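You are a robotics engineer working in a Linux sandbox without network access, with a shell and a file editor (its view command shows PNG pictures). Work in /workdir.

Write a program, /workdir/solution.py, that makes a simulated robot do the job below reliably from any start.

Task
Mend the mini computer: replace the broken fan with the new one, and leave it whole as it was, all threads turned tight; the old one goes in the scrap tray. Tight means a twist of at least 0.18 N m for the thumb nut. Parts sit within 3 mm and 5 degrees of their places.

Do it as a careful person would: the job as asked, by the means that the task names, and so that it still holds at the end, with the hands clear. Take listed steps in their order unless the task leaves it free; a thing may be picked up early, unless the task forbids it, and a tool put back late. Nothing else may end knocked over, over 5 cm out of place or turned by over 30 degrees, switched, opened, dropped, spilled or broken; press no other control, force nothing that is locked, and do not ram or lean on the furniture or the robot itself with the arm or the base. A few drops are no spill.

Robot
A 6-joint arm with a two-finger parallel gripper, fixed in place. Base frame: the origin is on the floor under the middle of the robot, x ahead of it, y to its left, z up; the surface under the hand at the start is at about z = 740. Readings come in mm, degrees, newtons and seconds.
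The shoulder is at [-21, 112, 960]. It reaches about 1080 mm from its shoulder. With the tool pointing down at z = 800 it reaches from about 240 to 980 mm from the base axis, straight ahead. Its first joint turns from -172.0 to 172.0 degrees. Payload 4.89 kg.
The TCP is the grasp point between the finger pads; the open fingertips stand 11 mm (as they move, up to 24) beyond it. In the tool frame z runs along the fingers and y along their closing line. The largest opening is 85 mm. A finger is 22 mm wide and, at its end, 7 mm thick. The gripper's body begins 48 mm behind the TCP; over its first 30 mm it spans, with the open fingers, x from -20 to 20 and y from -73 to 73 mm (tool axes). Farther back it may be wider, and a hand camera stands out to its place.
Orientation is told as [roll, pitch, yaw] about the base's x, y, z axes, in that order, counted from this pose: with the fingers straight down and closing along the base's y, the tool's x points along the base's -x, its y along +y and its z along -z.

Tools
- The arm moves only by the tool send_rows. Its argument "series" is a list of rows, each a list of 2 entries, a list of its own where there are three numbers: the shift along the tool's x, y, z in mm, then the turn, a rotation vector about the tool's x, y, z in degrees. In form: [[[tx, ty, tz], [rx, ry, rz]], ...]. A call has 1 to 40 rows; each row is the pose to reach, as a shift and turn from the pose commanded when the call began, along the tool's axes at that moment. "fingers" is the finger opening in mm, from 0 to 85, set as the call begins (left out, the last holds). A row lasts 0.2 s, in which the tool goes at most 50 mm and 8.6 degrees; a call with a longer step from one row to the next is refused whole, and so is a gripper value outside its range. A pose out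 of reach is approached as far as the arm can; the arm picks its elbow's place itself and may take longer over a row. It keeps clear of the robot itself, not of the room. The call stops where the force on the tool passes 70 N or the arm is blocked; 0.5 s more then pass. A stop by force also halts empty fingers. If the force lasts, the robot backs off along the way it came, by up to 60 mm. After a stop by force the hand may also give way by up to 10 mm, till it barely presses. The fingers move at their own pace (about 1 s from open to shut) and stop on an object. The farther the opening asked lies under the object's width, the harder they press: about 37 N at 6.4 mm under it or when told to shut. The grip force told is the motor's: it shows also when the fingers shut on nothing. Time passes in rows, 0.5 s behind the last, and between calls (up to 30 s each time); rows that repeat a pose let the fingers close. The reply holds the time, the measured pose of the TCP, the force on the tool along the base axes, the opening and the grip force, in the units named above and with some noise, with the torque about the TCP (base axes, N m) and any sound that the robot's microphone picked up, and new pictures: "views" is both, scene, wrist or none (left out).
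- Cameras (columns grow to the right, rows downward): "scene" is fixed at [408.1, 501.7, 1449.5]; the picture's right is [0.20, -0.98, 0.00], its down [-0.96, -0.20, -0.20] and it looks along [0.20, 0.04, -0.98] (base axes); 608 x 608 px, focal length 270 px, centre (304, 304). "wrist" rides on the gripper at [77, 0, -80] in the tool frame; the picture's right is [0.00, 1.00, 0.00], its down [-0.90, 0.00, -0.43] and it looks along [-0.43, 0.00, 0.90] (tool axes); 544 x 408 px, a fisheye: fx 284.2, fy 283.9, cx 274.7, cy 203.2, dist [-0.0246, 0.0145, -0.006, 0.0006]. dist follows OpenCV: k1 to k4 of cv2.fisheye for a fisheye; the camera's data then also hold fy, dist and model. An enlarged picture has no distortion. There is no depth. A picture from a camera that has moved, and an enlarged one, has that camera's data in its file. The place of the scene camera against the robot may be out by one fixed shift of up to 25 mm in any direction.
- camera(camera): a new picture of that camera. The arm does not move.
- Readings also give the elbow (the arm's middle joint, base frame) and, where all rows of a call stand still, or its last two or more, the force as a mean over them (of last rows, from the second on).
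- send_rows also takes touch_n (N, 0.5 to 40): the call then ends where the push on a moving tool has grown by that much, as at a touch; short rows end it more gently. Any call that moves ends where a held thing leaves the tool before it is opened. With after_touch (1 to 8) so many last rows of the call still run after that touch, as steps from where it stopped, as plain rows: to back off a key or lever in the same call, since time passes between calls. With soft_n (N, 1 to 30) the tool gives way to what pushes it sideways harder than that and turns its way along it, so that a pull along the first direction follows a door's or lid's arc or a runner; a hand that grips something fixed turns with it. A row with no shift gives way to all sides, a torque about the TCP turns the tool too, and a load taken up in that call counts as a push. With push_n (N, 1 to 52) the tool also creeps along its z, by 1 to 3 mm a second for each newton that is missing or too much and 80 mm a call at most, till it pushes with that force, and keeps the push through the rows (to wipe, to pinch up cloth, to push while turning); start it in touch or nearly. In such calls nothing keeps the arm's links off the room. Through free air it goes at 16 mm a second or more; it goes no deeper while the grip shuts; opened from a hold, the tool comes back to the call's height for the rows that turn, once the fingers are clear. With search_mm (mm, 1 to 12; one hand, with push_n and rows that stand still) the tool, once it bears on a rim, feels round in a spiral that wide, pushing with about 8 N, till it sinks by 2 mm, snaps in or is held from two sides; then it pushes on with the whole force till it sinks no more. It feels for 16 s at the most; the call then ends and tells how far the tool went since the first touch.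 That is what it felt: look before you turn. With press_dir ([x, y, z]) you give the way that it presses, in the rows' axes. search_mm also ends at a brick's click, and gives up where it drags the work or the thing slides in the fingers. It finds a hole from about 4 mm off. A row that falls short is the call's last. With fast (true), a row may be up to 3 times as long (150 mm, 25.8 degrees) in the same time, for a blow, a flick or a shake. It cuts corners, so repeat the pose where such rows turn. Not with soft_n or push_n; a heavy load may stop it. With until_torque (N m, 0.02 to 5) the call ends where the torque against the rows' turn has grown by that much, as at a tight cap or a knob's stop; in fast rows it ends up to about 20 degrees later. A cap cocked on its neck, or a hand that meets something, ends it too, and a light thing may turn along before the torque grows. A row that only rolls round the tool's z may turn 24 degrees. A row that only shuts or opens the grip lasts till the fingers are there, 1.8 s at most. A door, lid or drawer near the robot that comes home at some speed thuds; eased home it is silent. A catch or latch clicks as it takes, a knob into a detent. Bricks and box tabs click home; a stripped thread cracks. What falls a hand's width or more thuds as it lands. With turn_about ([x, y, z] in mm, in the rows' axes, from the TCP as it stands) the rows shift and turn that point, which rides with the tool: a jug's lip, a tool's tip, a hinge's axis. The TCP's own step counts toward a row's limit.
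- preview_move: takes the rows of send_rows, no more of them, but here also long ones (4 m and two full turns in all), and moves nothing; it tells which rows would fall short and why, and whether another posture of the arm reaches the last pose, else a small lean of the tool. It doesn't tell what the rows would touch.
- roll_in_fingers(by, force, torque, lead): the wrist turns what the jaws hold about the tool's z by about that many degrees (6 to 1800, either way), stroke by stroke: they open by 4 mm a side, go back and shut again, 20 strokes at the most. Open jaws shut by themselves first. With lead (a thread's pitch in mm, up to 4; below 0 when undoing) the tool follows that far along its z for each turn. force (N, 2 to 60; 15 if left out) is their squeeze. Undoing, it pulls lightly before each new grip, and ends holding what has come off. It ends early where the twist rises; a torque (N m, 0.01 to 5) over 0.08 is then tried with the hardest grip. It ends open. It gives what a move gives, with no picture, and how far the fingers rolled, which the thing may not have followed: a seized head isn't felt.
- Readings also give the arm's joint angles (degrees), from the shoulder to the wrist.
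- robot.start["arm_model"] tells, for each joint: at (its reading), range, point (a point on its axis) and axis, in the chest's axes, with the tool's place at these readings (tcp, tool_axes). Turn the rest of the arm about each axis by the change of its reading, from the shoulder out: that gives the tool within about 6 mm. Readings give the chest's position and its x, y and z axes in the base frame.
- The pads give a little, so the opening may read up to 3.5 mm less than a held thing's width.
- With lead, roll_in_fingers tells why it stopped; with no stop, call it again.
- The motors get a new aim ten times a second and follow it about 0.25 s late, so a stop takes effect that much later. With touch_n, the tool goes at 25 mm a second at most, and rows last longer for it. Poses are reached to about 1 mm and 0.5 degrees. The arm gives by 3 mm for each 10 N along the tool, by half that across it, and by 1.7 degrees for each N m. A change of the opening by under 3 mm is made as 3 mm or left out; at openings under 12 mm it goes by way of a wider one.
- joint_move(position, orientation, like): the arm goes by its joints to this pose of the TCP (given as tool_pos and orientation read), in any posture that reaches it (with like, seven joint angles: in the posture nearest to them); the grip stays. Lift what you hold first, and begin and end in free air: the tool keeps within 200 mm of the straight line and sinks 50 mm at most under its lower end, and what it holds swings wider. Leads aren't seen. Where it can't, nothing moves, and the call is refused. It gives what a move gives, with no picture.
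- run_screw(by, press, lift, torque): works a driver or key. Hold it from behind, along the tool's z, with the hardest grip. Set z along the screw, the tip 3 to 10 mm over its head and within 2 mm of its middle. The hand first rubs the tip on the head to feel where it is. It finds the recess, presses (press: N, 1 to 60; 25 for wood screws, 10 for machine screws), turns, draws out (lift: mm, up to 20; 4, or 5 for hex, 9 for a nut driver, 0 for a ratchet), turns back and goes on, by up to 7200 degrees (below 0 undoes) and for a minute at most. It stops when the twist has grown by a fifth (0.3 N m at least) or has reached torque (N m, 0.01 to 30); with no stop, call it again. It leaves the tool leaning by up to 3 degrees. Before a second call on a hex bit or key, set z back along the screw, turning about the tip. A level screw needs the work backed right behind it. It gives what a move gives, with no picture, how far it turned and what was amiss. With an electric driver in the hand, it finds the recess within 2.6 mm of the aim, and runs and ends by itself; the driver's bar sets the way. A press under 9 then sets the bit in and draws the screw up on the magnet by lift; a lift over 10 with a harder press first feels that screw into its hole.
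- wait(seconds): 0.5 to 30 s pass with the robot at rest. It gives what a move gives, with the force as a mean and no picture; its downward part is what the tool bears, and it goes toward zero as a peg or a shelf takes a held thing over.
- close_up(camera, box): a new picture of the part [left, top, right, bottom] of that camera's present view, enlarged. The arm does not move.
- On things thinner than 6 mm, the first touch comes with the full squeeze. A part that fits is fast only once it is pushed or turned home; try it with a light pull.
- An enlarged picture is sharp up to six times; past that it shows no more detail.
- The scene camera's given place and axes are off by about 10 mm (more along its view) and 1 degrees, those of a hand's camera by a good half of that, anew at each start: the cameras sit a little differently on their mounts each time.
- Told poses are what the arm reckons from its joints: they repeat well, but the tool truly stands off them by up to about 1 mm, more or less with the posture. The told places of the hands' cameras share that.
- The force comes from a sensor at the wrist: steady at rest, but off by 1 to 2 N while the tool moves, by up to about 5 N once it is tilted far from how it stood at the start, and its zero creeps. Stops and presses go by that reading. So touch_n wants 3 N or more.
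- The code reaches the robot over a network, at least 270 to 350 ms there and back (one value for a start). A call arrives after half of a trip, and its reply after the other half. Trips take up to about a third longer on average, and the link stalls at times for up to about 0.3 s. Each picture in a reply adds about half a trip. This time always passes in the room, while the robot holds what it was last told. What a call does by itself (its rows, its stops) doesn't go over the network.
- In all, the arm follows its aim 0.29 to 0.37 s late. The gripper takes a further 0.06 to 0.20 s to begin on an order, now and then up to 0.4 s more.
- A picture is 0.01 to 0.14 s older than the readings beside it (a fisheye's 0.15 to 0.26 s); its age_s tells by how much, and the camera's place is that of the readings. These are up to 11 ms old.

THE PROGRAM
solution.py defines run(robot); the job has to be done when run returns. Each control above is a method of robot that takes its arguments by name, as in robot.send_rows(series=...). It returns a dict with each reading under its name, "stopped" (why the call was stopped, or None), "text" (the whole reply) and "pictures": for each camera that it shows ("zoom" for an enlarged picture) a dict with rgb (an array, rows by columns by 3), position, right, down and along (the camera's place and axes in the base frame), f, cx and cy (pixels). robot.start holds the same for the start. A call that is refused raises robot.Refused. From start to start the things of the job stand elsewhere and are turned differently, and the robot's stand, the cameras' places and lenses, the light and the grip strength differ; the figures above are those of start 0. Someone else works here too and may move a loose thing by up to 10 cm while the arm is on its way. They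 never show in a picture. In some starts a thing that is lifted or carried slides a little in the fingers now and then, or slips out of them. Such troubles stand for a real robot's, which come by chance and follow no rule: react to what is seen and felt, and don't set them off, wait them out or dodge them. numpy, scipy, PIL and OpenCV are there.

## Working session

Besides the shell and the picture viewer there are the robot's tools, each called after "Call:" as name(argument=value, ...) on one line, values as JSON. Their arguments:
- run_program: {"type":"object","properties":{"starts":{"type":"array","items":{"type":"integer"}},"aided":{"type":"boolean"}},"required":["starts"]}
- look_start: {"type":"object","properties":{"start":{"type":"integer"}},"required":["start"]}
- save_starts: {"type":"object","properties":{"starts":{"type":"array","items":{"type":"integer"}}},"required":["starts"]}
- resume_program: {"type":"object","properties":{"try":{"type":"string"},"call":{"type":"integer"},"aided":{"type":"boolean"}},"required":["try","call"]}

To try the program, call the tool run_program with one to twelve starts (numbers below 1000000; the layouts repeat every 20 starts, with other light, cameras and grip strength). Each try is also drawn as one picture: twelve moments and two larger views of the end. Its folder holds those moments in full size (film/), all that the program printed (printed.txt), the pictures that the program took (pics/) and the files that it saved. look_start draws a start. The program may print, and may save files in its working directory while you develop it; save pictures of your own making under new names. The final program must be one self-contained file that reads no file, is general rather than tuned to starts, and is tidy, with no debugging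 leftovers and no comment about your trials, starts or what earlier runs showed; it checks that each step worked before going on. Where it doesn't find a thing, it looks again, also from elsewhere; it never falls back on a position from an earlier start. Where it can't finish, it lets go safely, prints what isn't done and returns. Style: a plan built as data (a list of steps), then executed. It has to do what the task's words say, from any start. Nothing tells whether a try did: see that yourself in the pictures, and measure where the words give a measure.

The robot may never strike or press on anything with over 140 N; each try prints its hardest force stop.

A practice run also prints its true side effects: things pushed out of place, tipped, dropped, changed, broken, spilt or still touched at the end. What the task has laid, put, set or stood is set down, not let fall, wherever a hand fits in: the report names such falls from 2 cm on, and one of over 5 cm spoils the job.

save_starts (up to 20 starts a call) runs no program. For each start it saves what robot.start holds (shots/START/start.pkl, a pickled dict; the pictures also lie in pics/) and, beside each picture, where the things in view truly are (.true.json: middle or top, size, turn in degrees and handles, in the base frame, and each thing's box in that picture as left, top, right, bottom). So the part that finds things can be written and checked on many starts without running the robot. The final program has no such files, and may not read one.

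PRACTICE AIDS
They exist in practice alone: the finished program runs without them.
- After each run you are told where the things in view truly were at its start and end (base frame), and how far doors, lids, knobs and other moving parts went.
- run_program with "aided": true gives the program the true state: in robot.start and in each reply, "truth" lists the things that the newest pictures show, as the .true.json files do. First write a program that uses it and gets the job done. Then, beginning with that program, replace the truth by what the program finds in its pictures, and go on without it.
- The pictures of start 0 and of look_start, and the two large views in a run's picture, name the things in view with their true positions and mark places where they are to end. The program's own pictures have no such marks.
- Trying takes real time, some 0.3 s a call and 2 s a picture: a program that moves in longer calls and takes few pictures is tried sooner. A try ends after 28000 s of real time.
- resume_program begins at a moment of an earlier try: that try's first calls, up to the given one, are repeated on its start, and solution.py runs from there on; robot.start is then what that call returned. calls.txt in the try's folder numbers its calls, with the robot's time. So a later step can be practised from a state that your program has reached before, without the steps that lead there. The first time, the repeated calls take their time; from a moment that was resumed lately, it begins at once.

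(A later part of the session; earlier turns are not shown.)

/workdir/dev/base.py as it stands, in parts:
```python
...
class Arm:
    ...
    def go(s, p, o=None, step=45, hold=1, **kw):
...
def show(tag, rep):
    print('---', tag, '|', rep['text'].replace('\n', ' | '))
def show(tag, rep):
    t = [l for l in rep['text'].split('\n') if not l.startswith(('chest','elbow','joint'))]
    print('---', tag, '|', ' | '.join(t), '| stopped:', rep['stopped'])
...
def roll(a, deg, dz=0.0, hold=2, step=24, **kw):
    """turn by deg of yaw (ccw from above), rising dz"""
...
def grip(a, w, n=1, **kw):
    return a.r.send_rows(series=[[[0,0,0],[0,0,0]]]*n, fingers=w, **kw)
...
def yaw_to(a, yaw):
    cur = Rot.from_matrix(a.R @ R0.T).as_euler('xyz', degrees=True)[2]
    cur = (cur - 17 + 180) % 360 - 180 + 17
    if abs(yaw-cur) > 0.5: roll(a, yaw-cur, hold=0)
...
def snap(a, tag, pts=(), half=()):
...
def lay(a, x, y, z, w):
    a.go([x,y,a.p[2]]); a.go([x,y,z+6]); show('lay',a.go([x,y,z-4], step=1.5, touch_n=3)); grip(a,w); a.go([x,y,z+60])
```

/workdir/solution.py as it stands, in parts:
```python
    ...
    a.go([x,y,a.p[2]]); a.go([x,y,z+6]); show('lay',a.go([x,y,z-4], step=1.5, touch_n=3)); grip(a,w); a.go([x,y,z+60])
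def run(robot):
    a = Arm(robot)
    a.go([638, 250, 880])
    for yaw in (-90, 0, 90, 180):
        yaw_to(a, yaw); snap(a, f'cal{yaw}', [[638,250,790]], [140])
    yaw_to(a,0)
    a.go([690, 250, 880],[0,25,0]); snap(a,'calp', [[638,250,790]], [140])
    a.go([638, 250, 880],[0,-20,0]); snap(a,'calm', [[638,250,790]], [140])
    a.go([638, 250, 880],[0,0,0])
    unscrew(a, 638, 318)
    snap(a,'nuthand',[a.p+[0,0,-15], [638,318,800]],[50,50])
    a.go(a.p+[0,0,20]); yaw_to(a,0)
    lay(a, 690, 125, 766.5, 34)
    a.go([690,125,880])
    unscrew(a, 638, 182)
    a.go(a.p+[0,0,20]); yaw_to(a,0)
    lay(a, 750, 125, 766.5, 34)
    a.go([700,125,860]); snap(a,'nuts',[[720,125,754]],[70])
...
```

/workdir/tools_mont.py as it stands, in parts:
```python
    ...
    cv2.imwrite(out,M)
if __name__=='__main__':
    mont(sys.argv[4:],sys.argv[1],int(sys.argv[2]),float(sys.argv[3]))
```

Call:
run_program(starts=[0], aided=true)

```text
start 0: the program ran to its end; ended at 326 s after 207 calls; force stops 3, the hardest at 96 N; side effects: mc case was pushed out of place; picture: runs/006_start0/film.png
truly, at the start (base frame, mm): new fan middle [576.0, 429.0, 747.0], turned 66.0 degrees; drive caddy middle [638.0, 250.0, 783.0], turned -90.0 degrees; red brace middle [638.0, 250.0, 792.0], turned -90.0 degrees; blue air duct middle [661.0, 250.0, 767.0], turned -90.0 degrees; thumb nut middle [638.0, 318.0, 803.0], turned -90.0 degrees; thumb nut middle [638.0, 182.0, 803.0], turned -90.0 degrees; scrap tray top [708.0, 480.0, 744.0], turned -90.0 degrees; open computer case middle [638.0, 250.0, 772.0], turned -90.0 degrees; scrap tray middle [708.0, 480.0, 755.0], turned -90.0 degrees
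truly, at the end (base frame, mm): new fan middle [576.0, 429.0, 747.0], turned 66.0 degrees; drive caddy middle [684.0, 56.0, 783.0], turned -99.0 degrees; red brace middle [684.0, 56.0, 793.0], turned -99.0 degrees; blue air duct middle [707.0, 53.0, 768.0], turned -99.0 degrees; thumb nut middle [694.0, 124.0, 807.0], turned 158.0 degrees; thumb nut middle [674.0, -11.0, 803.0], turned -98.0 degrees; scrap tray top [708.0, 480.0, 744.0], turned -90.0 degrees; open computer case middle [684.0, 57.0, 772.0], turned -99.0 degrees; mini computer leaflet middle [897.0, 192.0, 873.0], turned -91.0 degrees; scrap tray middle [708.0, 480.0, 755.0], turned -90.0 degrees
 as much a
roll     t130.7 p[638.0, 181.9, 823.4] o[0.3, 0.6, -179.9] F[0.0, 0.37, 0.41] T[-0.05, -0.04, 0.0] w14.8 g0.0 stops so far: 1, the hardest at 96 N
up       t133.6 p[637.8, 181.8, 838.7] o[0.3, 0.6, -179.9] F[0.5, 0.7, 0.1] T[-0.1, 0.08, 0.01] w14.8 g0.0 stops so far: 1, the hardest at 96 N
lay      t142.8 p[751.1, 125.6, 790.1] o[-0.6, -0.2, 0.2] F[0.4, 0.1, 1.4] T[-0.03, 0.04, 0.01] w14.8 g0.1 stops so far: 2, the hardest at 96 N | stopped in row 3: the force on the tool changed by as much a
g        t162.0 p[638.0, 250.3, 812.4] o[-0.2, 0.6, 89.8] F[0.16, 0.31, 0.32] T[-0.03, 0.01, 0.04] w7.6 g0.1 stops so far: 2, the hardest at 96 N
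up       t166.2 p[637.8, 250.5, 839.7] o[-0.2, 0.6, 89.8] F[0.3, 0.2, 0.3] T[-0.03, 0.05, 0.0] w7.6 g0.0 stops so far: 2, the hardest at 96 N
lay      t176.1 p[540.2, 50.4, 764.2] o[-0.2, 0.5, 89.8] F[0.3, -0.1, 0.2] T[0.04, 0.03, 0.04] w7.6 g0.1 stops so far: 2, the hardest at 96 N | stopped in row 7: the force on the tool changed by as much a
g        t194.3 p[637.6, 250.2, 797.0] o[-0.2, 0.6, 89.8] F[-0.18, 0.32, 0.24] T[-0.02, -0.03, 0.04] w45.6 g0.1 stops so far: 2, the hardest at 96 N
up       t199.4 p[637.1, 250.0, 834.3] o[-0.2, 0.6, 89.8] F[0.2, 0.2, -0.2] T[-0.02, 0.02, 0.02] w45.6 g0.0 stops so far: 2, the hardest at 96 N
lay      t208.7 p[609.9, 50.1, 767.9] o[-0.3, 0.6, 89.8] F[-0.6, 0.3, 0.9] T[-0.05, 0.03, 0.03] w45.6 g0.0 stops so far: 2, the hardest at 96 N | stopped in row 3: the force on the tool changed by as much a
g        t232.2 p[660.3, 250.4, 782.0] o[-0.9, -0.2, 0.0] F[0.21, 0.45, 0.34] T[-0.07, 0.02, 0.03] w49.6 g0.1 stops so far: 2, the hardest at 96 N
up       t237.2 p[660.2, 250.4, 839.1] o[-0.9, -0.2, 0.0] F[0.4, 0.3, 0.3] T[-0.05, 0.04, 0.02] w49.6 g0.0 stops so far: 2, the hardest at 96 N
lay      t245.3 p[710.5, 45.3, 808.9] o[-0.3, -0.1, 0.2] F[0.6, -1.1, 2.4] T[0.03, 0.04, 0.02] w49.2 g0.1 stops so far: 3, the hardest at 96 N | stopped in row 4: the force on the tool changed by as much a
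g        t262.4 p[638.1, 250.2, 783.2] o[-0.3, -0.1, 0.2] F[0.12, 0.36, 0.71] T[-0.04, 0.04, 0.01] w40.0 g0.0 stops so far: 3, the hardest at 96 N
up       t267.6 p[638.7, 250.5, 838.6] o[-0.3, -0.1, 0.2] F[0.0, 0.2, -0.1] T[-0.05, -0.01, 0.02] w40.0 g0.1 stops so far: 3, the hardest at 96 N
lay      t277.0 p[709.0, 479.7, 765.9] o[-0.3, -0.1, 0.2] F[0.4, 0.5, 0.7] T[-0.06, 0.02, 0.02] w40.0 g0.1 stops so far: 3, the hardest at 96 N | stopped in row 8: the force on the tool changed by as much a
```

```bash
cd /workdir; ls runs/006_start0; cat runs/006_start0/printed.txt | cut -c1-200
```

```text
calls.txt
film
film.png
log.pkl
pics
printed.txt
solution.py
roll     t48.7 p[638.3, 318.0, 823.2] o[-0.1, 0.1, 179.9] F[0.16, -0.26, -3.91] T[0.09, 0.06, 0.02] w24.0 g30.6 
roll     t62.3 p[637.8, 318.0, 824.2] o[-0.1, -0.1, -179.9] F[0.02, -0.37, -1.34] T[-0.09, 0.01, 0.0] w25.6 g33.9 
roll     t74.5 p[637.8, 318.0, 824.8] o[0.1, -0.2, -179.8] F[-0.44, -0.43, -2.68] T[0.0, -0.03, 0.01] w25.6 g36.9 
roll     t86.5 p[637.8, 318.1, 826.0] o[0.1, -0.2, 179.9] F[-0.44, -0.43, -2.57] T[0.0, -0.04, 0.02] w24.0 g31.4 
roll     t98.7 p[638.2, 318.1, 827.0] o[0.2, 0.0, -180.0] F[0.06, 0.45, 0.3] T[-0.03, -0.03, -0.01] w25.6 g34.4 
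up       t100.2 p[638.2, 318.1, 827.0] o[0.3, 0.0, 180.0] F[-0.4, 0.6, -0.6] T[-0.12, 0.01, -0.02] w25.6 g34.2 stopped in row 3: the force on the tool changed by as much a
lay      t112.7 p[694.6, 123.9, 820.0] o[-0.6, -0.1, -0.2] F[-0.9, 3.6, -6.0] T[-0.03, 0.03, 0.06] w23.6 g35.2 stops so far: 1, the hardest at 96 N | stopped in row 2: the force on the tool changed by
roll     t130.7 p[638.0, 181.9, 823.4] o[0.3, 0.6, -179.9] F[0.0, 0.37, 0.41] T[-0.05, -0.04, 0.0] w14.8 g0.0 stops so far: 1, the hardest at 96 N
up       t133.6 p[637.8, 181.8, 838.7] o[0.3, 0.6, -179.9] F[0.5, 0.7, 0.1] T[-0.1, 0.08, 0.01] w14.8 g0.0 stops so far: 1, the hardest at 96 N
lay      t142.8 p[751.1, 125.6, 790.1] o[-0.6, -0.2, 0.2] F[0.4, 0.1, 1.4] T[-0.03, 0.04, 0.01] w14.8 g0.1 stops so far: 2, the hardest at 96 N | stopped in row 3: the force on the tool changed by as 
g        t162.0 p[638.0, 250.3, 812.4] o[-0.2, 0.6, 89.8] F[0.16, 0.31, 0.32] T[-0.03, 0.01, 0.04] w7.6 g0.1 stops so far: 2, the hardest at 96 N
up       t166.2 p[637.8, 250.5, 839.7] o[-0.2, 0.6, 89.8] F[0.3, 0.2, 0.3] T[-0.03, 0.05, 0.0] w7.6 g0.0 stops so far: 2, the hardest at 96 N
lay      t176.1 p[540.2, 50.4, 764.2] o[-0.2, 0.5, 89.8] F[0.3, -0.1, 0.2] T[0.04, 0.03, 0.04] w7.6 g0.1 stops so far: 2, the hardest at 96 N | stopped in row 7: the force on the tool changed by as mu
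g        t194.3 p[637.6, 250.2, 797.0] o[-0.2, 0.6, 89.8] F[-0.18, 0.32, 0.24] T[-0.02, -0.03, 0.04] w45.6 g0.1 stops so far: 2, the hardest at 96 N
up       t199.4 p[637.1, 250.0, 834.3] o[-0.2, 0.6, 89.8] F[0.2, 0.2, -0.2] T[-0.02, 0.02, 0.02] w45.6 g0.0 stops so far: 2, the hardest at 96 N
lay      t208.7 p[609.9, 50.1, 767.9] o[-0.3, 0.6, 89.8] F[-0.6, 0.3, 0.9] T[-0.05, 0.03, 0.03] w45.6 g0.0 stops so far: 2, the hardest at 96 N | stopped in row 3: the force on the tool changed by as 
g        t232.2 p[660.3, 250.4, 782.0] o[-0.9, -0.2, 0.0] F[0.21, 0.45, 0.34] T[-0.07, 0.02, 0.03] w49.6 g0.1 stops so far: 2, the hardest at 96 N
up       t237.2 p[660.2, 250.4, 839.1] o[-0.9, -0.2, 0.0] F[0.4, 0.3, 0.3] T[-0.05, 0.04, 0.02] w49.6 g0.0 stops so far: 2, the hardest at 96 N
lay      t245.3 p[710.5, 45.3, 808.9] o[-0.3, -0.1, 0.2] F[0.6, -1.1, 2.4] T[0.03, 0.04, 0.02] w49.2 g0.1 stops so far: 3, the hardest at 96 N | stopped in row 4: the force on the tool changed by as m
g        t262.4 p[638.1, 250.2, 783.2] o[-0.3, -0.1, 0.2] F[0.12, 0.36, 0.71] T[-0.04, 0.04, 0.01] w40.0 g0.0 stops so far: 3, the hardest at 96 N
up       t267.6 p[638.7, 250.5, 838.6] o[-0.3, -0.1, 0.2] F[0.0, 0.2, -0.1] T[-0.05, -0.01, 0.02] w40.0 g0.1 stops so far: 3, the hardest at 96 N
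lay      t277.0 p[709.0, 479.7, 765.9] o[-0.3, -0.1, 0.2] F[0.4, 0.5, 0.7] T[-0.06, 0.02, 0.02] w40.0 g0.1 stops so far: 3, the hardest at 96 N | stopped in row 8: the force on the tool changed by as 
```

```bash
cd /workdir; cat >> dev/base.py <<'E'
def engaged(a):
    up=0
    while up<4:
        a.go(a.p+[0,0,0.7], hold=0); up+=0.7
        r = a.r.wait(seconds=0.5)
        if r['mean force'][2] < -1.5:
            show(f'eng{up:.1f}', r); return up
    show('free', r)
    return 0
def unscrew(a, x, y):
    a.go([x, y, 880], fingers=34); yaw_to(a,-120)
    a.go([x, y, 822.5], step=10, hold=1)
    for i in range(13):
        grip(a, 15)
        roll(a, 300, 0.833, hold=0)
        up=0
        if i>=5:
            up = engaged(a)
            if not up: break
        grip(a, 34)
        roll(a, -300, -up, hold=0)
    r=a.go(a.p+[0,0,15], step=1, touch_n=4); show(f'up {i}', r)
    assert not r['stopped']
E
python3 - <<'E'
s=open('/workdir/solution.py').read()
run=s[s.index('def run(robot)'):]
i=run.index("    a.go([638, 250, 880])\n    for yaw"); j=run.index("    unscrew(a, 638, 318)")
run=run[:i]+"""    a.go([560,250,880],hold=2)
    for d in ([0,0,0],[.3,0,0],[.3,0,0],[-.3,0,0],[0,.2,0],[0,.2,0],[0,-.5,0],[0,0,.3],[0,0,.3],[0,0,-.3],[0,0,-.3],[5,0,0],[0,0,-10],[0,0,-10],[0,0,20],[0,0,0]):
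        r=a.go(a.p+d,hold=0); r2=robot.wait(seconds=0.5); print(d, np.round(np.array(r['tool_pos'])-a.p,2), np.round(np.array(r2['tool_pos'])-a.p,2), r2['orientation'])
"""+run[j:]
open('/workdir/solution.py','w').write(open('/workdir/dev/base.py').read()+run)
E
```

```text
(no output)
```

Call:
run_program(starts=[0], aided=true)

```text
start 0: the program ran to its end; ended at 486 s after 285 calls; force stops 0; side effects: mc case was pushed out of place; picture: runs/007_start0/film.png
truly, at the start (base frame, mm): new fan middle [576.0, 429.0, 747.0], turned 66.0 degrees; drive caddy middle [638.0, 250.0, 783.0], turned -90.0 degrees; red brace middle [638.0, 250.0, 792.0], turned -90.0 degrees; blue air duct middle [661.0, 250.0, 767.0], turned -90.0 degrees; thumb nut middle [638.0, 318.0, 803.0], turned -90.0 degrees; thumb nut middle [638.0, 182.0, 803.0], turned -90.0 degrees; scrap tray top [708.0, 480.0, 744.0], turned -90.0 degrees; open computer case middle [638.0, 250.0, 772.0], turned -90.0 degrees; scrap tray middle [708.0, 480.0, 755.0], turned -90.0 degrees
truly, at the end (base frame, mm): new fan middle [576.0, 429.0, 747.0], turned 66.0 degrees; drive caddy middle [616.0, -122.0, 746.0], turned -90.0 degrees; red brace middle [540.0, 50.0, 744.0], turned -90.0 degrees; blue air duct middle [708.0, 48.0, 767.0], turned -90.0 degrees; thumb nut middle [712.0, -55.0, 747.0], turned -132.0 degrees; thumb nut middle [788.0, 88.0, 747.0], turned -70.0 degrees; broken fan middle [685.0, 48.0, 765.0], turned -90.0 degrees; scrap tray top [708.0, 480.0, 744.0], turned -90.0 degrees; open computer case middle [686.0, 48.0, 772.0], turned -90.0 degrees; mini computer leaflet middle [898.0, 192.0, 873.0], turned -91.0 degrees; scrap tray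 middle [708.0, 480.0, 755.0], turned -90.0 degrees
0.26, -0.02] T[-0.01, 0.0, 0.0] w25.6 g34.6 
up 7     t163.6 p[637.9, 318.1, 848.2] o[-0.2, 0.0, 179.9] F[0.5, 0.1, -0.1] T[-0.01, 0.06, -0.01] w25.6 g34.6 
lay      t177.4 p[690.1, 124.9, 766.5] o[-0.1, 0.1, 0.2] F[0.3, 0.1, 0.4] T[0.03, 0.04, 0.04] w25.6 g34.9 stopped in row 7: the force on the tool changed by as much a
eng0.7   t250.3 p[637.8, 182.1, 827.1] o[0.2, -0.1, 179.7] F[-0.21, 0.56, -2.67] T[-0.12, -0.01, 0.03] w25.6 g37.1 
eng1.4   t266.0 p[638.0, 181.9, 828.1] o[-0.1, -0.3, 179.7] F[0.37, -0.03, -3.48] T[-0.03, 0.02, 0.02] w24.0 g31.7 
free     t293.0 p[638.0, 182.0, 833.3] o[0.3, 0.0, 179.7] F[0.12, 0.21, -0.28] T[0.0, 0.04, 0.01] w25.6 g34.4 
up 7     t297.2 p[637.8, 181.5, 848.0] o[0.3, 0.0, 179.7] F[0.1, 0.2, -0.1] T[-0.01, -0.01, 0.0] w25.6 g34.6 
lay      t307.5 p[749.8, 124.7, 765.3] o[0.1, 0.0, 0.0] F[0.2, 0.4, 0.6] T[-0.04, 0.03, 0.03] w25.6 g34.6 stopped in row 8: the force on the tool changed by as much a
g        t326.8 p[638.3, 249.9, 813.4] o[0.2, 0.0, 89.9] F[0.68, 0.2, 0.35] T[-0.1, 0.09, 0.02] w18.0 g35.7 
up       t330.9 p[638.4, 250.0, 839.9] o[0.2, 0.0, 89.9] F[0.3, 0.4, -1.0] T[-0.07, 0.05, 0.01] w18.0 g35.2 
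lay      t341.1 p[540.7, 49.7, 765.0] o[0.2, 0.0, 89.9] F[0.4, 0.4, 0.0] T[-0.06, 0.08, 0.04] w18.0 g35.9 stopped in row 7: the force on the tool changed by as much a
g        t359.4 p[636.8, 250.4, 798.5] o[0.2, 0.0, 89.9] F[0.65, 0.57, 0.29] T[-0.07, 0.04, 0.04] w55.2 g31.1 
up       t364.4 p[636.9, 250.2, 835.3] o[0.2, 0.0, 89.9] F[0.4, 0.8, -1.1] T[-0.12, 0.06, 0.0] w55.2 g30.7 
lay      t374.3 p[609.7, 50.2, 762.4] o[0.1, 0.0, 89.9] F[0.1, 0.5, 1.6] T[0.15, -0.06, 0.07] w55.2 g31.2 stopped in row 6: the force on the tool changed by as much a
g        t395.7 p[660.4, 250.2, 783.7] o[0.0, 0.0, 0.3] F[0.33, -0.41, 0.59] T[-0.1, 0.05, 0.02] w58.8 g31.3 
up       t397.1 p[660.1, 250.4, 784.8] o[0.0, 0.0, 0.4] F[0.5, 0.6, -0.1] T[-0.09, 0.08, 0.0] w58.8 g31.8 heard: pop | stopped in row 3: the force on the tool changed by as much a
lay      t405.0 p[709.2, 47.8, 778.9] o[0.7, -0.1, -0.2] F[1.2, 2.1, -3.0] T[-0.1, 0.0, -0.01] w58.8 g31.2 stopped in row 3: the force on the tool changed by as much a
g        t422.8 p[637.9, 249.7, 786.0] o[0.7, -0.1, -0.2] F[0.51, 0.29, 0.88] T[-0.12, 0.06, 0.0] w40.0 g0.1 
up       t427.9 p[638.3, 250.2, 842.1] o[0.7, -0.1, -0.2] F[0.3, 1.1, -0.1] T[-0.18, 0.02, 0.01] w40.0 g0.0 
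lay      t437.3 p[707.8, 480.1, 767.4] o[0.7, -0.1, -0.2] F[0.5, 0.6, 0.4] T[-0.12, 0.04, 0.04] w40.0 g0.1
```

```bash
cd /workdir; head -30 runs/007_start0/printed.txt | cut -c1-200
```

```text
[0, 0, 0] [ 0.  -0.6  0.3] [ 0.  -0.6  0.3] [0.0, 0.0, 0.0]
[0.3, 0, 0] [-0.3 -0.6  0.3] [-0.3 -0.6  0.3] [0.0, 0.0, 0.0]
[0.3, 0, 0] [ 0.1 -0.2  0.4] [ 0.1 -0.2  0.4] [0.0, 0.0, 0.0]
[-0.3, 0, 0] [ 0.4 -0.2  0.4] [ 0.4 -0.2  0.4] [0.0, 0.0, 0.0]
[0, 0.2, 0] [ 0.4 -0.4  0.4] [ 0.4 -0.4  0.4] [0.0, 0.0, 0.0]
[0, 0.2, 0] [ 0.4 -0.6  0.4] [ 0.4 -0.6  0.4] [0.0, 0.0, 0.0]
[0, -0.5, 0] [ 0.4 -0.1  0.4] [ 0.4 -0.1  0.4] [0.0, 0.0, 0.0]
[0, 0, 0.3] [ 0.4 -0.1  0.1] [ 0.4 -0.1  0.1] [0.0, 0.0, 0.0]
[0, 0, 0.3] [ 0.4 -0.1 -0.2] [ 0.4 -0.1 -0.2] [0.0, 0.0, 0.0]
[0, 0, -0.3] [ 0.4 -0.1  0.1] [ 0.4 -0.1  0.1] [0.0, 0.0, 0.0]
[0, 0, -0.3] [ 0.4 -0.1  0.4] [ 0.4 -0.1  0.4] [0.0, 0.0, 0.0]
[5, 0, 0] [-0.1  0.   0.4] [-0.1  0.   0.3] [0.0, 0.0, 0.0]
[0, 0, -10] [-0.3 -0.3  0. ] [-0.3 -0.3  0.2] [0.0, 0.0, 0.0]
[0, 0, -10] [0.  0.  0.5] [-0.2  0.   0.3] [0.0, 0.0, 0.0]
[0, 0, 20] [-0.6 -0.1 -0.2] [-0.4  0.  -0.3] [0.0, 0.0, 0.0]
[0, 0, 0] [-0.4  0.  -0.3] [-0.4  0.  -0.3] [0.0, 0.0, 0.0]
eng1.4   t116.6 p[638.0, 318.3, 827.5] o[0.0, -0.1, -179.9] F[0.36, 0.47, -2.41] T[-0.08, 0.05, 0.02] w25.6 g36.5 
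eng1.4   t132.3 p[637.9, 318.0, 828.3] o[0.1, -0.1, 179.9] F[0.53, 0.46, -3.06] T[-0.09, 0.09, 0.01] w24.0 g31.6 
free     t159.3 p[638.2, 318.1, 832.9] o[-0.2, 0.0, 179.9] F[0.15, 0.26, -0.02] T[-0.01, 0.0, 0.0] w25.6 g34.6 
up 7     t163.6 p[637.9, 318.1, 848.2] o[-0.2, 0.0, 179.9] F[0.5, 0.1, -0.1] T[-0.01, 0.06, -0.01] w25.6 g34.6 
lay      t177.4 p[690.1, 124.9, 766.5] o[-0.1, 0.1, 0.2] F[0.3, 0.1, 0.4] T[0.03, 0.04, 0.04] w25.6 g34.9 stopped in row 7: the force on the tool changed by as much a
eng0.7   t250.3 p[637.8, 182.1, 827.1] o[0.2, -0.1, 179.7] F[-0.21, 0.56, -2.67] T[-0.12, -0.01, 0.03] w25.6 g37.1 
eng1.4   t266.0 p[638.0, 181.9, 828.1] o[-0.1, -0.3, 179.7] F[0.37, -0.03, -3.48] T[-0.03, 0.02, 0.02] w24.0 g31.7 
free     t293.0 p[638.0, 182.0, 833.3] o[0.3, 0.0, 179.7] F[0.12, 0.21, -0.28] T[0.0, 0.04, 0.01] w25.6 g34.4 
up 7     t297.2 p[637.8, 181.5, 848.0] o[0.3, 0.0, 179.7] F[0.1, 0.2, -0.1] T[-0.01, -0.01, 0.0] w25.6 g34.6 
lay      t307.5 p[749.8, 124.7, 765.3] o[0.1, 0.0, 0.0] F[0.2, 0.4, 0.6] T[-0.04, 0.03, 0.03] w25.6 g34.6 stopped in row 8: the force on the tool changed by as much a
g        t326.8 p[638.3, 249.9, 813.4] o[0.2, 0.0, 89.9] F[0.68, 0.2, 0.35] T[-0.1, 0.09, 0.02] w18.0 g35.7 
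up       t330.9 p[638.4, 250.0, 839.9] o[0.2, 0.0, 89.9] F[0.3, 0.4, -1.0] T[-0.07, 0.05, 0.01] w18.0 g35.2 
lay      t341.1 p[540.7, 49.7, 765.0] o[0.2, 0.0, 89.9] F[0.4, 0.4, 0.0] T[-0.06, 0.08, 0.04] w18.0 g35.9 stopped in row 7: the force on the tool changed by as much a
g        t359.4 p[636.8, 250.4, 798.5] o[0.2, 0.0, 89.9] F[0.65, 0.57, 0.29] T[-0.07, 0.04, 0.04] w55.2 g31.1 
```

```bash
cd /workdir; cat > dev/view.py <<'E'
import pickle,sys,cv2,numpy as np
def mont(ims,tags,out,cols,cell=544):
    rows=(len(ims)+cols-1)//cols
    M=np.zeros((rows*cell,cols*cell,3),np.uint8)
    for k,i in enumerate(ims):
        s=cell/max(i.shape[:2]); 
        i=cv2.resize(i,None,fx=s,fy=s,interpolation=cv2.INTER_AREA)[:cell,:cell].copy() if s!=1 else i.copy()
        cv2.putText(i,tags[k],(4,14),0,0.5,(0,255,255),1)
        M[k//cols*cell:k//cols*cell+i.shape[0],k%cols*cell:k%cols*cell+i.shape[1]]=i
    cv2.imwrite(out,M)
if __name__=='__main__':
    L=pickle.load(open(sys.argv[1],'rb'))
    if len(sys.argv)==2: print([(i,l['tag']) for i,l in enumerate(L)])
    else:
        idx=[int(x) for x in sys.argv[4:]]
        mont([L[i]['pic']['rgb'][...,::-1] for i in idx],[f"{i} {L[i]['tag']}" for i in idx],sys.argv[2],int(sys.argv[3]))
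E
python3 dev/view.py runs/007_start0/log.pkl; python3 dev/view.py runs/007_start0/log.pkl m1.png 4 0 1 2 4 6 7 9 10 11 12 14 16 17 19 20 21
```

```text
[(0, 'nuthand'), (1, 'nuthand_z'), (2, 'nuthand_z'), (3, 'nuts'), (4, 'nuts_z'), (5, 'brace'), (6, 'brace_z'), (7, 'brace_z'), (8, 'brace_z'), (9, 'bracehand'), (10, 'bracehand_z'), (11, 'bracehand_z'), (12, 'bracehand_z'), (13, 'bracemat'), (14, 'bracemat_z'), (15, 'caddy'), (16, 'caddy_z'), (17, 'caddy_z'), (18, 'caddy_z'), (19, 'caddyhand'), (20, 'caddyhand_z'), (21, 'caddyhand_z'), (22, 'caddyhand_z'), (23, 'caddymat'), (24, 'caddymat_z'), (25, 'duct90'), (26, 'duct90_z'), (27, 'duct'), (28, 'duct_z'), (29, 'ducthand'), (30, 'ducthand_z'), (31, 'ductmat'), (32, 'ductmat_z'), (33, 'fan'), (34, 'fan_z'), (35, 'fan_z'), (36, 'fanhand'), (37, 'fanhand_z'), (38, 'tray'), (39, 'tray_z'), (40, 'empty-90'), (41, 'empty-90_z'), (42, 'empty-90_z'), (43, 'empty0'), (44, 'empty0_z'), (45, 'empty0_z'), (46, 'empty90'), (47, 'empty90_z'), (48, 'empty90_z'), (49, 'empty180'), (50, 'empty180_z'), (51, 'empty180_z'), (52, 'stud'), (53, 'stud_z'), (54, 'all')]
```

View /workdir/m1.png

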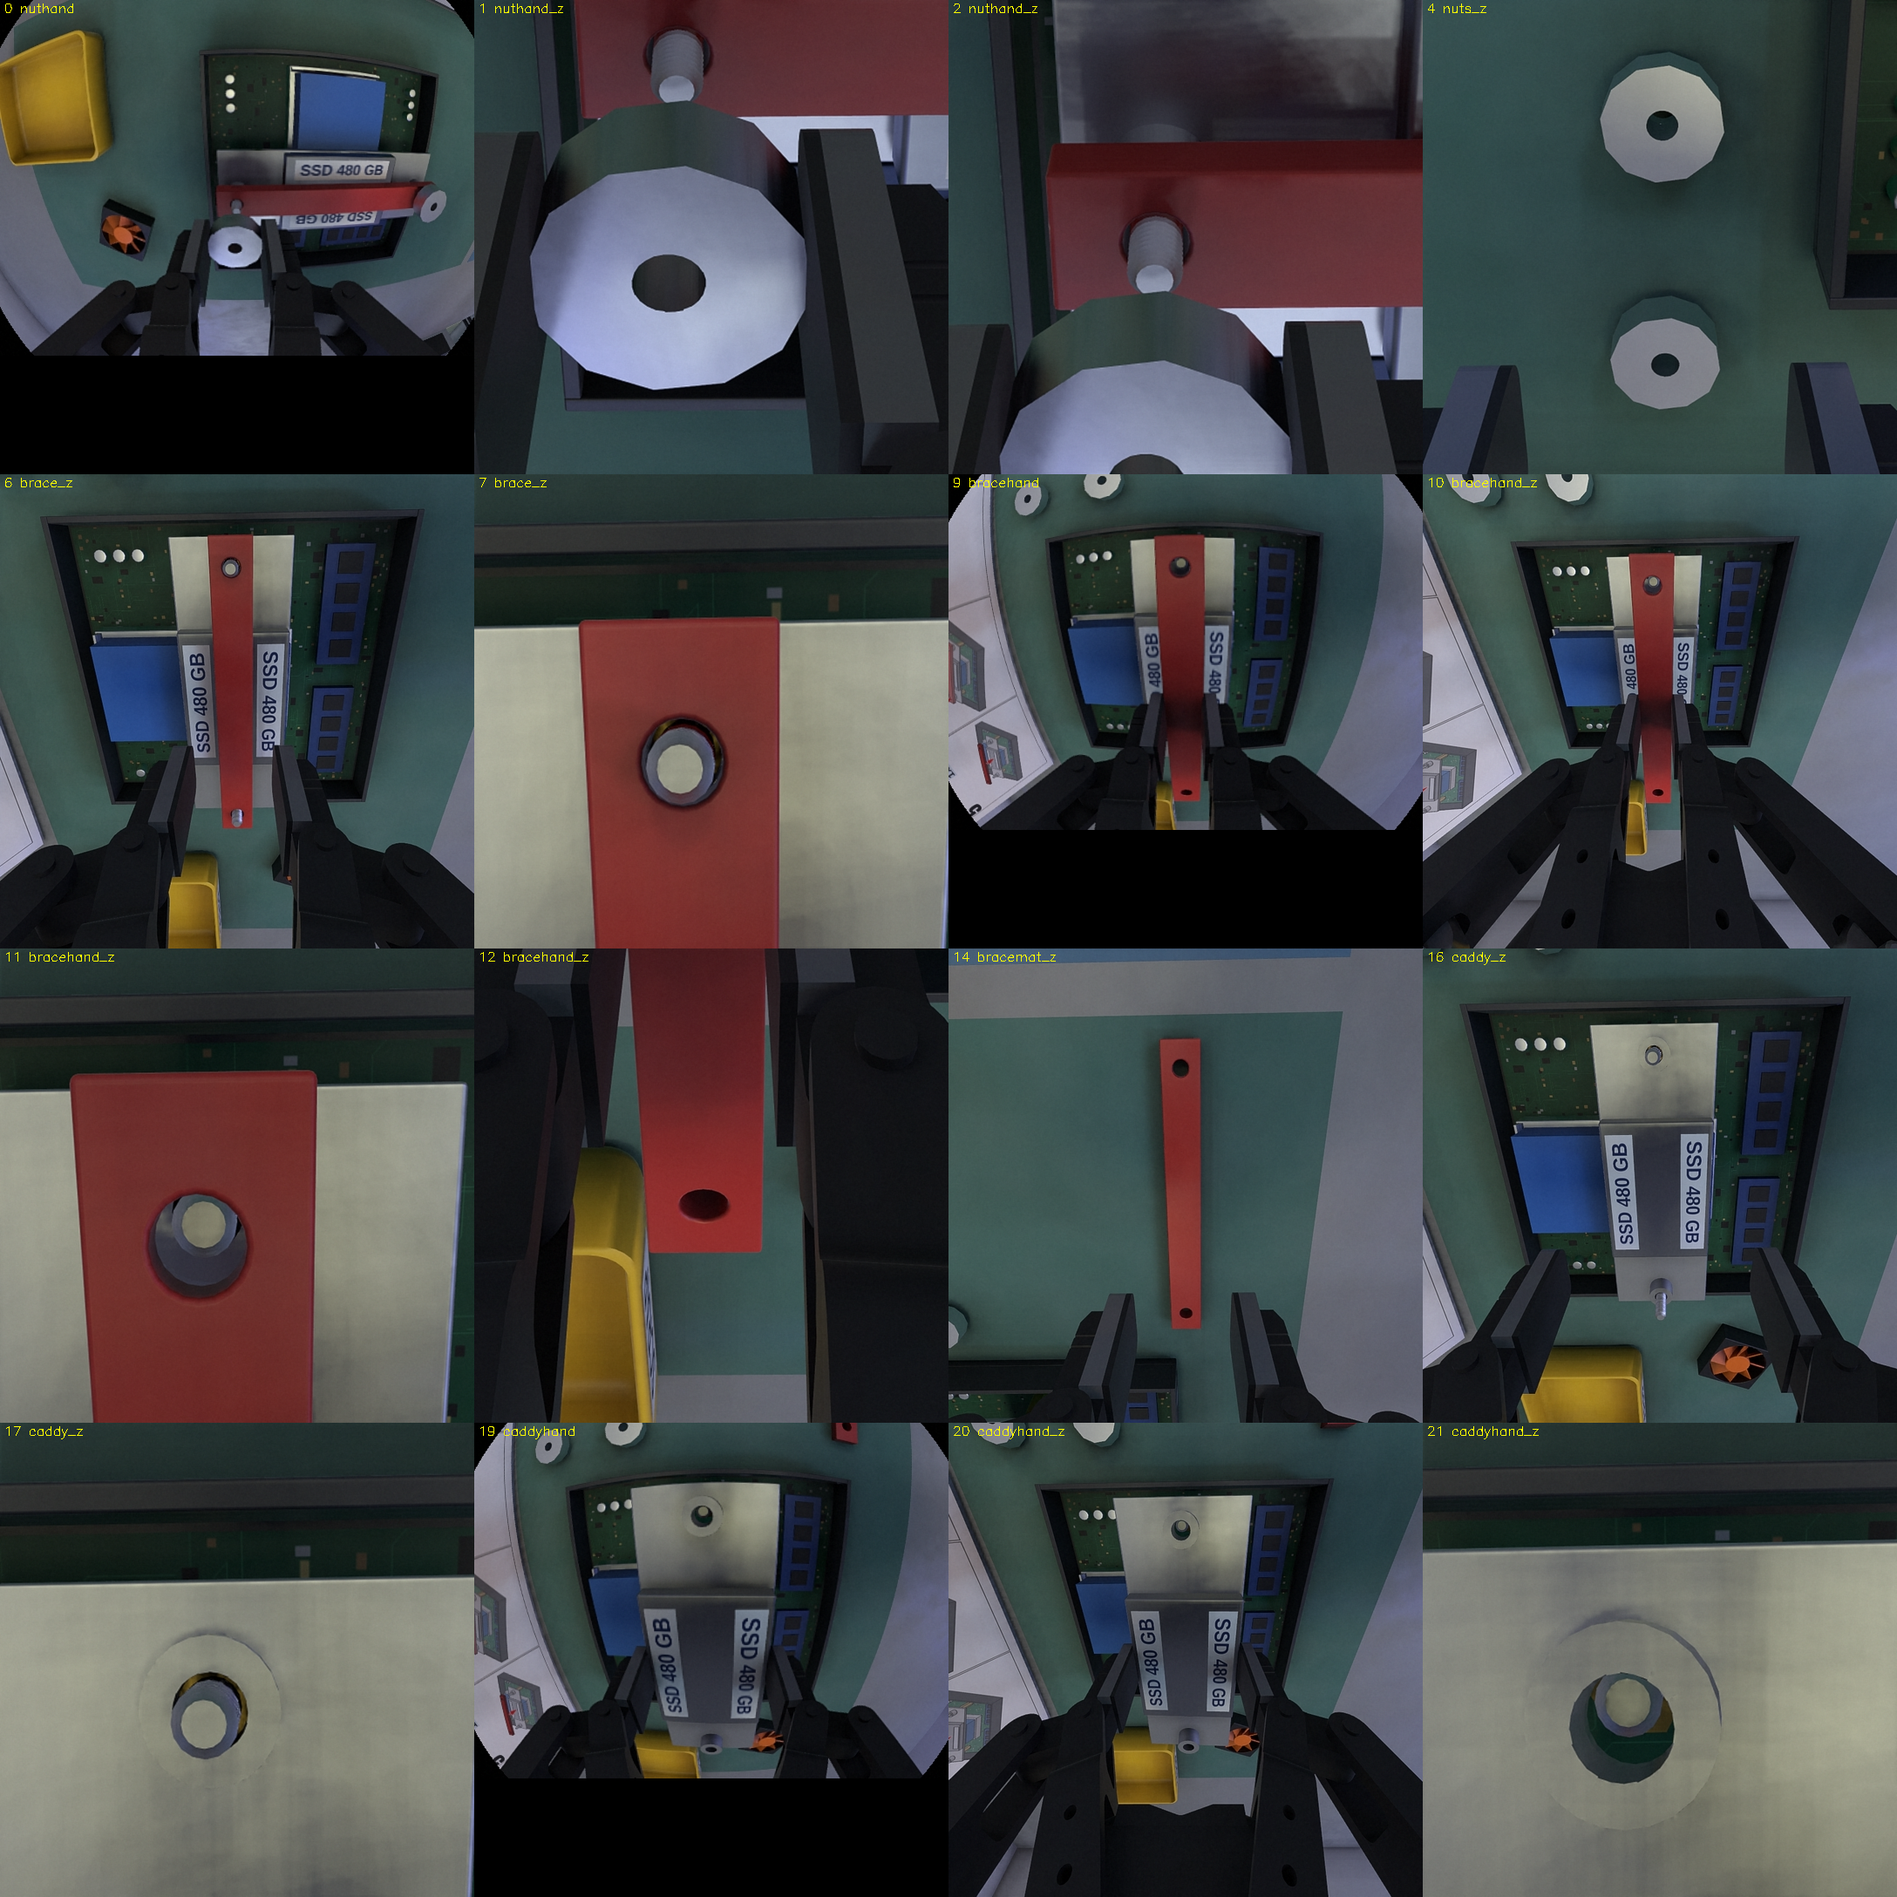

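```bash
cd /workdir; awk '$2>385 && $2<400' runs/007_start0/calls.txt; python3 - <<'E'
open('/workdir/solution.py','w').write(open('/workdir/dev/base.py').read()+'''
def run(robot):
    a = Arm(robot)
    show('start', robot.start)
    a.go([661,250,782],[0,0,0],step=10); show('g',grip(a,49))
    for i in range(14):
        r=a.go(a.p+[0,0,0.5],hold=0); show('pull',r); show('   ',robot.wait(seconds=0.5))
    r=a.go([661,250,840],step=3,touch_n=5); show('up',r); assert not r['stopped']
    snap(a,'ducthand',[[661,250,833]],[170])
    lay(a,710,45,765,68)
    a.go([710,45,860]); snap(a,'ductmat',[[710,45,758]],[140])
    a.go([638,250,860],fingers=59); snap(a,'fan',[[638,250,770],[638,250,770]],[150,60])
    a.go([638,250,784],step=10); show('g',grip(a,40))
    for i in range(10):
        r=a.go(a.p+[0,0,0.5],hold=0); show('pull',r); show('   ',robot.wait(seconds=0.5))
    r=a.go([638,250,840],step=3,touch_n=5); show('up',r); assert not r['stopped']
    snap(a,'fanhand',[[638,250,829]],[90])
    lay(a,708,480,770,59)
    a.go([708,480,860]); snap(a,'tray',[[708,480,750]],[120])
    a.go([638,250,860], fingers=85)
    for yaw in (-90, 0, 90, 180):
        yaw_to(a, yaw); snap(a, f'empty{yaw}', [[638,250,770],[650,250,760]], [150,80])
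    yaw_to(a,0)
    a.go([638,250,860]); yaw_to(a,90); a.go([638,300,850],[0,0,90]); snap(a,'stud',[[638,318,790]],[45])
    a.go([638,250,880],[0,0,90]);yaw_to(a,0);a.go([600,180,1000]); snap(a,'all')
''')
E
```

```text
212 386.0 s wait
213 386.4 s close_up
214 388.5 s send_rows
215 388.9 s camera
216 390.5 s wait
217 390.9 s close_up
218 394.0 s send_rows
219 395.7 s send_rows
220 397.1 s send_rows
221 397.5 s camera
222 399.1 s wait
223 399.4 s close_up
```

Call:
resume_program(try="007_start0", call=217, aided=true)

```text
start 0: the program ran to its end; ended at 553 s after 116 calls; force stops 0; side effects: none; picture: runs/008_start0/film.png
truly, at the start (base frame, mm): new fan middle [576.0, 429.0, 747.0], turned 66.0 degrees; drive caddy middle [638.0, 250.0, 783.0], turned -90.0 degrees; red brace middle [638.0, 250.0, 792.0], turned -90.0 degrees; blue air duct middle [661.0, 250.0, 767.0], turned -90.0 degrees; thumb nut middle [638.0, 318.0, 803.0], turned -90.0 degrees; thumb nut middle [638.0, 182.0, 803.0], turned -90.0 degrees; scrap tray top [708.0, 480.0, 744.0], turned -90.0 degrees; open computer case middle [638.0, 250.0, 772.0], turned -90.0 degrees; scrap tray middle [708.0, 480.0, 755.0], turned -90.0 degrees
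truly, at the end (base frame, mm): new fan middle [576.0, 429.0, 747.0], turned 66.0 degrees; drive caddy middle [610.0, 50.0, 746.0], turned -90.0 degrees; red brace middle [540.0, 50.0, 744.0], turned -90.0 degrees; blue air duct middle [709.0, 44.0, 749.0], turned -90.0 degrees; thumb nut middle [690.0, 125.0, 747.0], turned -37.0 degrees; thumb nut middle [750.0, 124.0, 747.0], turned -37.0 degrees; broken fan middle [709.0, 480.0, 751.0], turned -90.0 degrees; scrap tray top [708.0, 480.0, 744.0], turned -90.0 degrees; open computer case middle [638.0, 250.0, 772.0], turned -90.0 degrees; mini computer leaflet middle [897.0, 192.0, 873.0], turned -91.0 degrees; scrap tray middle [708.0, 480.0, 755.0], turned -90.0 degrees
.11, 1.72] T[-0.14, 0.07, 0.03] w49.9 g32.0 
pull     t465.2 p[638.5, 250.6, 784.6] o[0.0, 0.0, -0.1] F[0.6, 0.3, 1.1] T[-0.1, 0.08, 0.03] w49.9 g32.7 
         t466.6 p[638.5, 250.6, 784.6] o[0.0, 0.0, -0.1] F[0.31, 0.23, 0.9] T[-0.1, 0.08, 0.02] w49.9 g32.8 
pull     t467.9 p[638.6, 250.6, 784.6] o[0.0, 0.0, -0.1] F[0.4, 0.4, 1.0] T[-0.11, 0.09, 0.04] w49.9 g32.6 
         t469.4 p[638.6, 250.6, 784.6] o[0.0, 0.0, -0.1] F[0.33, 0.24, 0.86] T[-0.1, 0.09, 0.02] w49.9 g32.7 
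pull     t470.7 p[638.8, 250.4, 785.6] o[0.1, 0.0, -0.1] F[0.4, 0.3, 0.0] T[-0.07, 0.08, 0.01] w49.9 g32.7 
         t472.1 p[638.8, 250.4, 785.7] o[0.1, 0.0, -0.1] F[0.38, 0.25, 0.07] T[-0.05, 0.08, 0.03] w49.9 g32.8 
pull     t473.4 p[638.8, 250.4, 785.6] o[0.1, 0.0, -0.1] F[0.4, 0.1, 0.0] T[-0.05, 0.07, 0.01] w49.9 g32.5 
         t474.8 p[638.8, 250.4, 785.6] o[0.1, 0.0, -0.1] F[0.35, 0.24, 0.12] T[-0.07, 0.07, 0.02] w49.9 g31.9 
pull     t476.1 p[638.6, 250.3, 786.7] o[0.1, 0.0, -0.1] F[0.6, 0.7, 0.3] T[-0.11, 0.12, 0.01] w49.9 g32.4 
         t477.5 p[638.6, 250.3, 786.7] o[0.1, 0.0, -0.1] F[0.52, 0.57, 0.13] T[-0.09, 0.07, 0.02] w49.9 g32.6 
pull     t478.8 p[638.6, 250.3, 786.7] o[0.1, 0.0, -0.1] F[0.6, 0.6, 0.0] T[-0.09, 0.1, 0.02] w49.9 g32.1 
         t480.2 p[638.6, 250.3, 786.7] o[0.1, 0.0, -0.1] F[0.49, 0.53, 0.08] T[-0.08, 0.1, 0.02] w49.9 g33.0 
pull     t481.4 p[638.5, 250.6, 787.6] o[0.1, 0.0, -0.1] F[0.6, 0.7, 0.4] T[-0.1, 0.1, 0.02] w49.9 g32.1 
         t482.8 p[638.5, 250.6, 787.6] o[0.1, 0.0, -0.1] F[0.52, 0.69, 0.35] T[-0.11, 0.11, 0.04] w49.9 g32.2 
pull     t484.0 p[638.5, 250.6, 787.6] o[0.1, 0.0, -0.1] F[0.4, 0.6, 0.3] T[-0.1, 0.07, 0.02] w49.9 g32.4 
         t485.4 p[638.5, 250.6, 787.6] o[0.1, 0.0, -0.1] F[0.51, 0.69, 0.34] T[-0.11, 0.09, 0.03] w49.9 g32.5 
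pull     t486.6 p[638.7, 250.4, 788.5] o[0.1, 0.0, -0.1] F[0.0, 0.4, 0.1] T[-0.06, 0.03, 0.02] w49.9 g32.5 
         t488.1 p[638.7, 250.4, 788.5] o[0.1, 0.0, -0.1] F[0.14, 0.5, 0.1] T[-0.07, 0.04, 0.03] w49.9 g32.3 
pull     t489.3 p[638.7, 250.4, 788.5] o[0.1, 0.0, -0.1] F[0.1, 0.5, 0.0] T[-0.08, 0.05, 0.03] w49.9 g32.2 
         t490.7 p[638.7, 250.4, 788.5] o[0.1, 0.0, -0.1] F[0.15, 0.49, 0.14] T[-0.09, 0.04, 0.02] w49.9 g32.8 
up       t495.4 p[638.7, 250.6, 839.6] o[0.1, 0.0, -0.1] F[0.3, 0.6, 0.0] T[-0.11, 0.03, 0.02] w49.9 g31.7 
lay      t504.5 p[709.3, 480.4, 770.6] o[0.0, 0.0, -0.1] F[0.7, 0.3, 1.6] T[-0.08, 0.06, 0.05] w49.9 g32.5 stopped in row 7: the force on the tool changed by as much a
```

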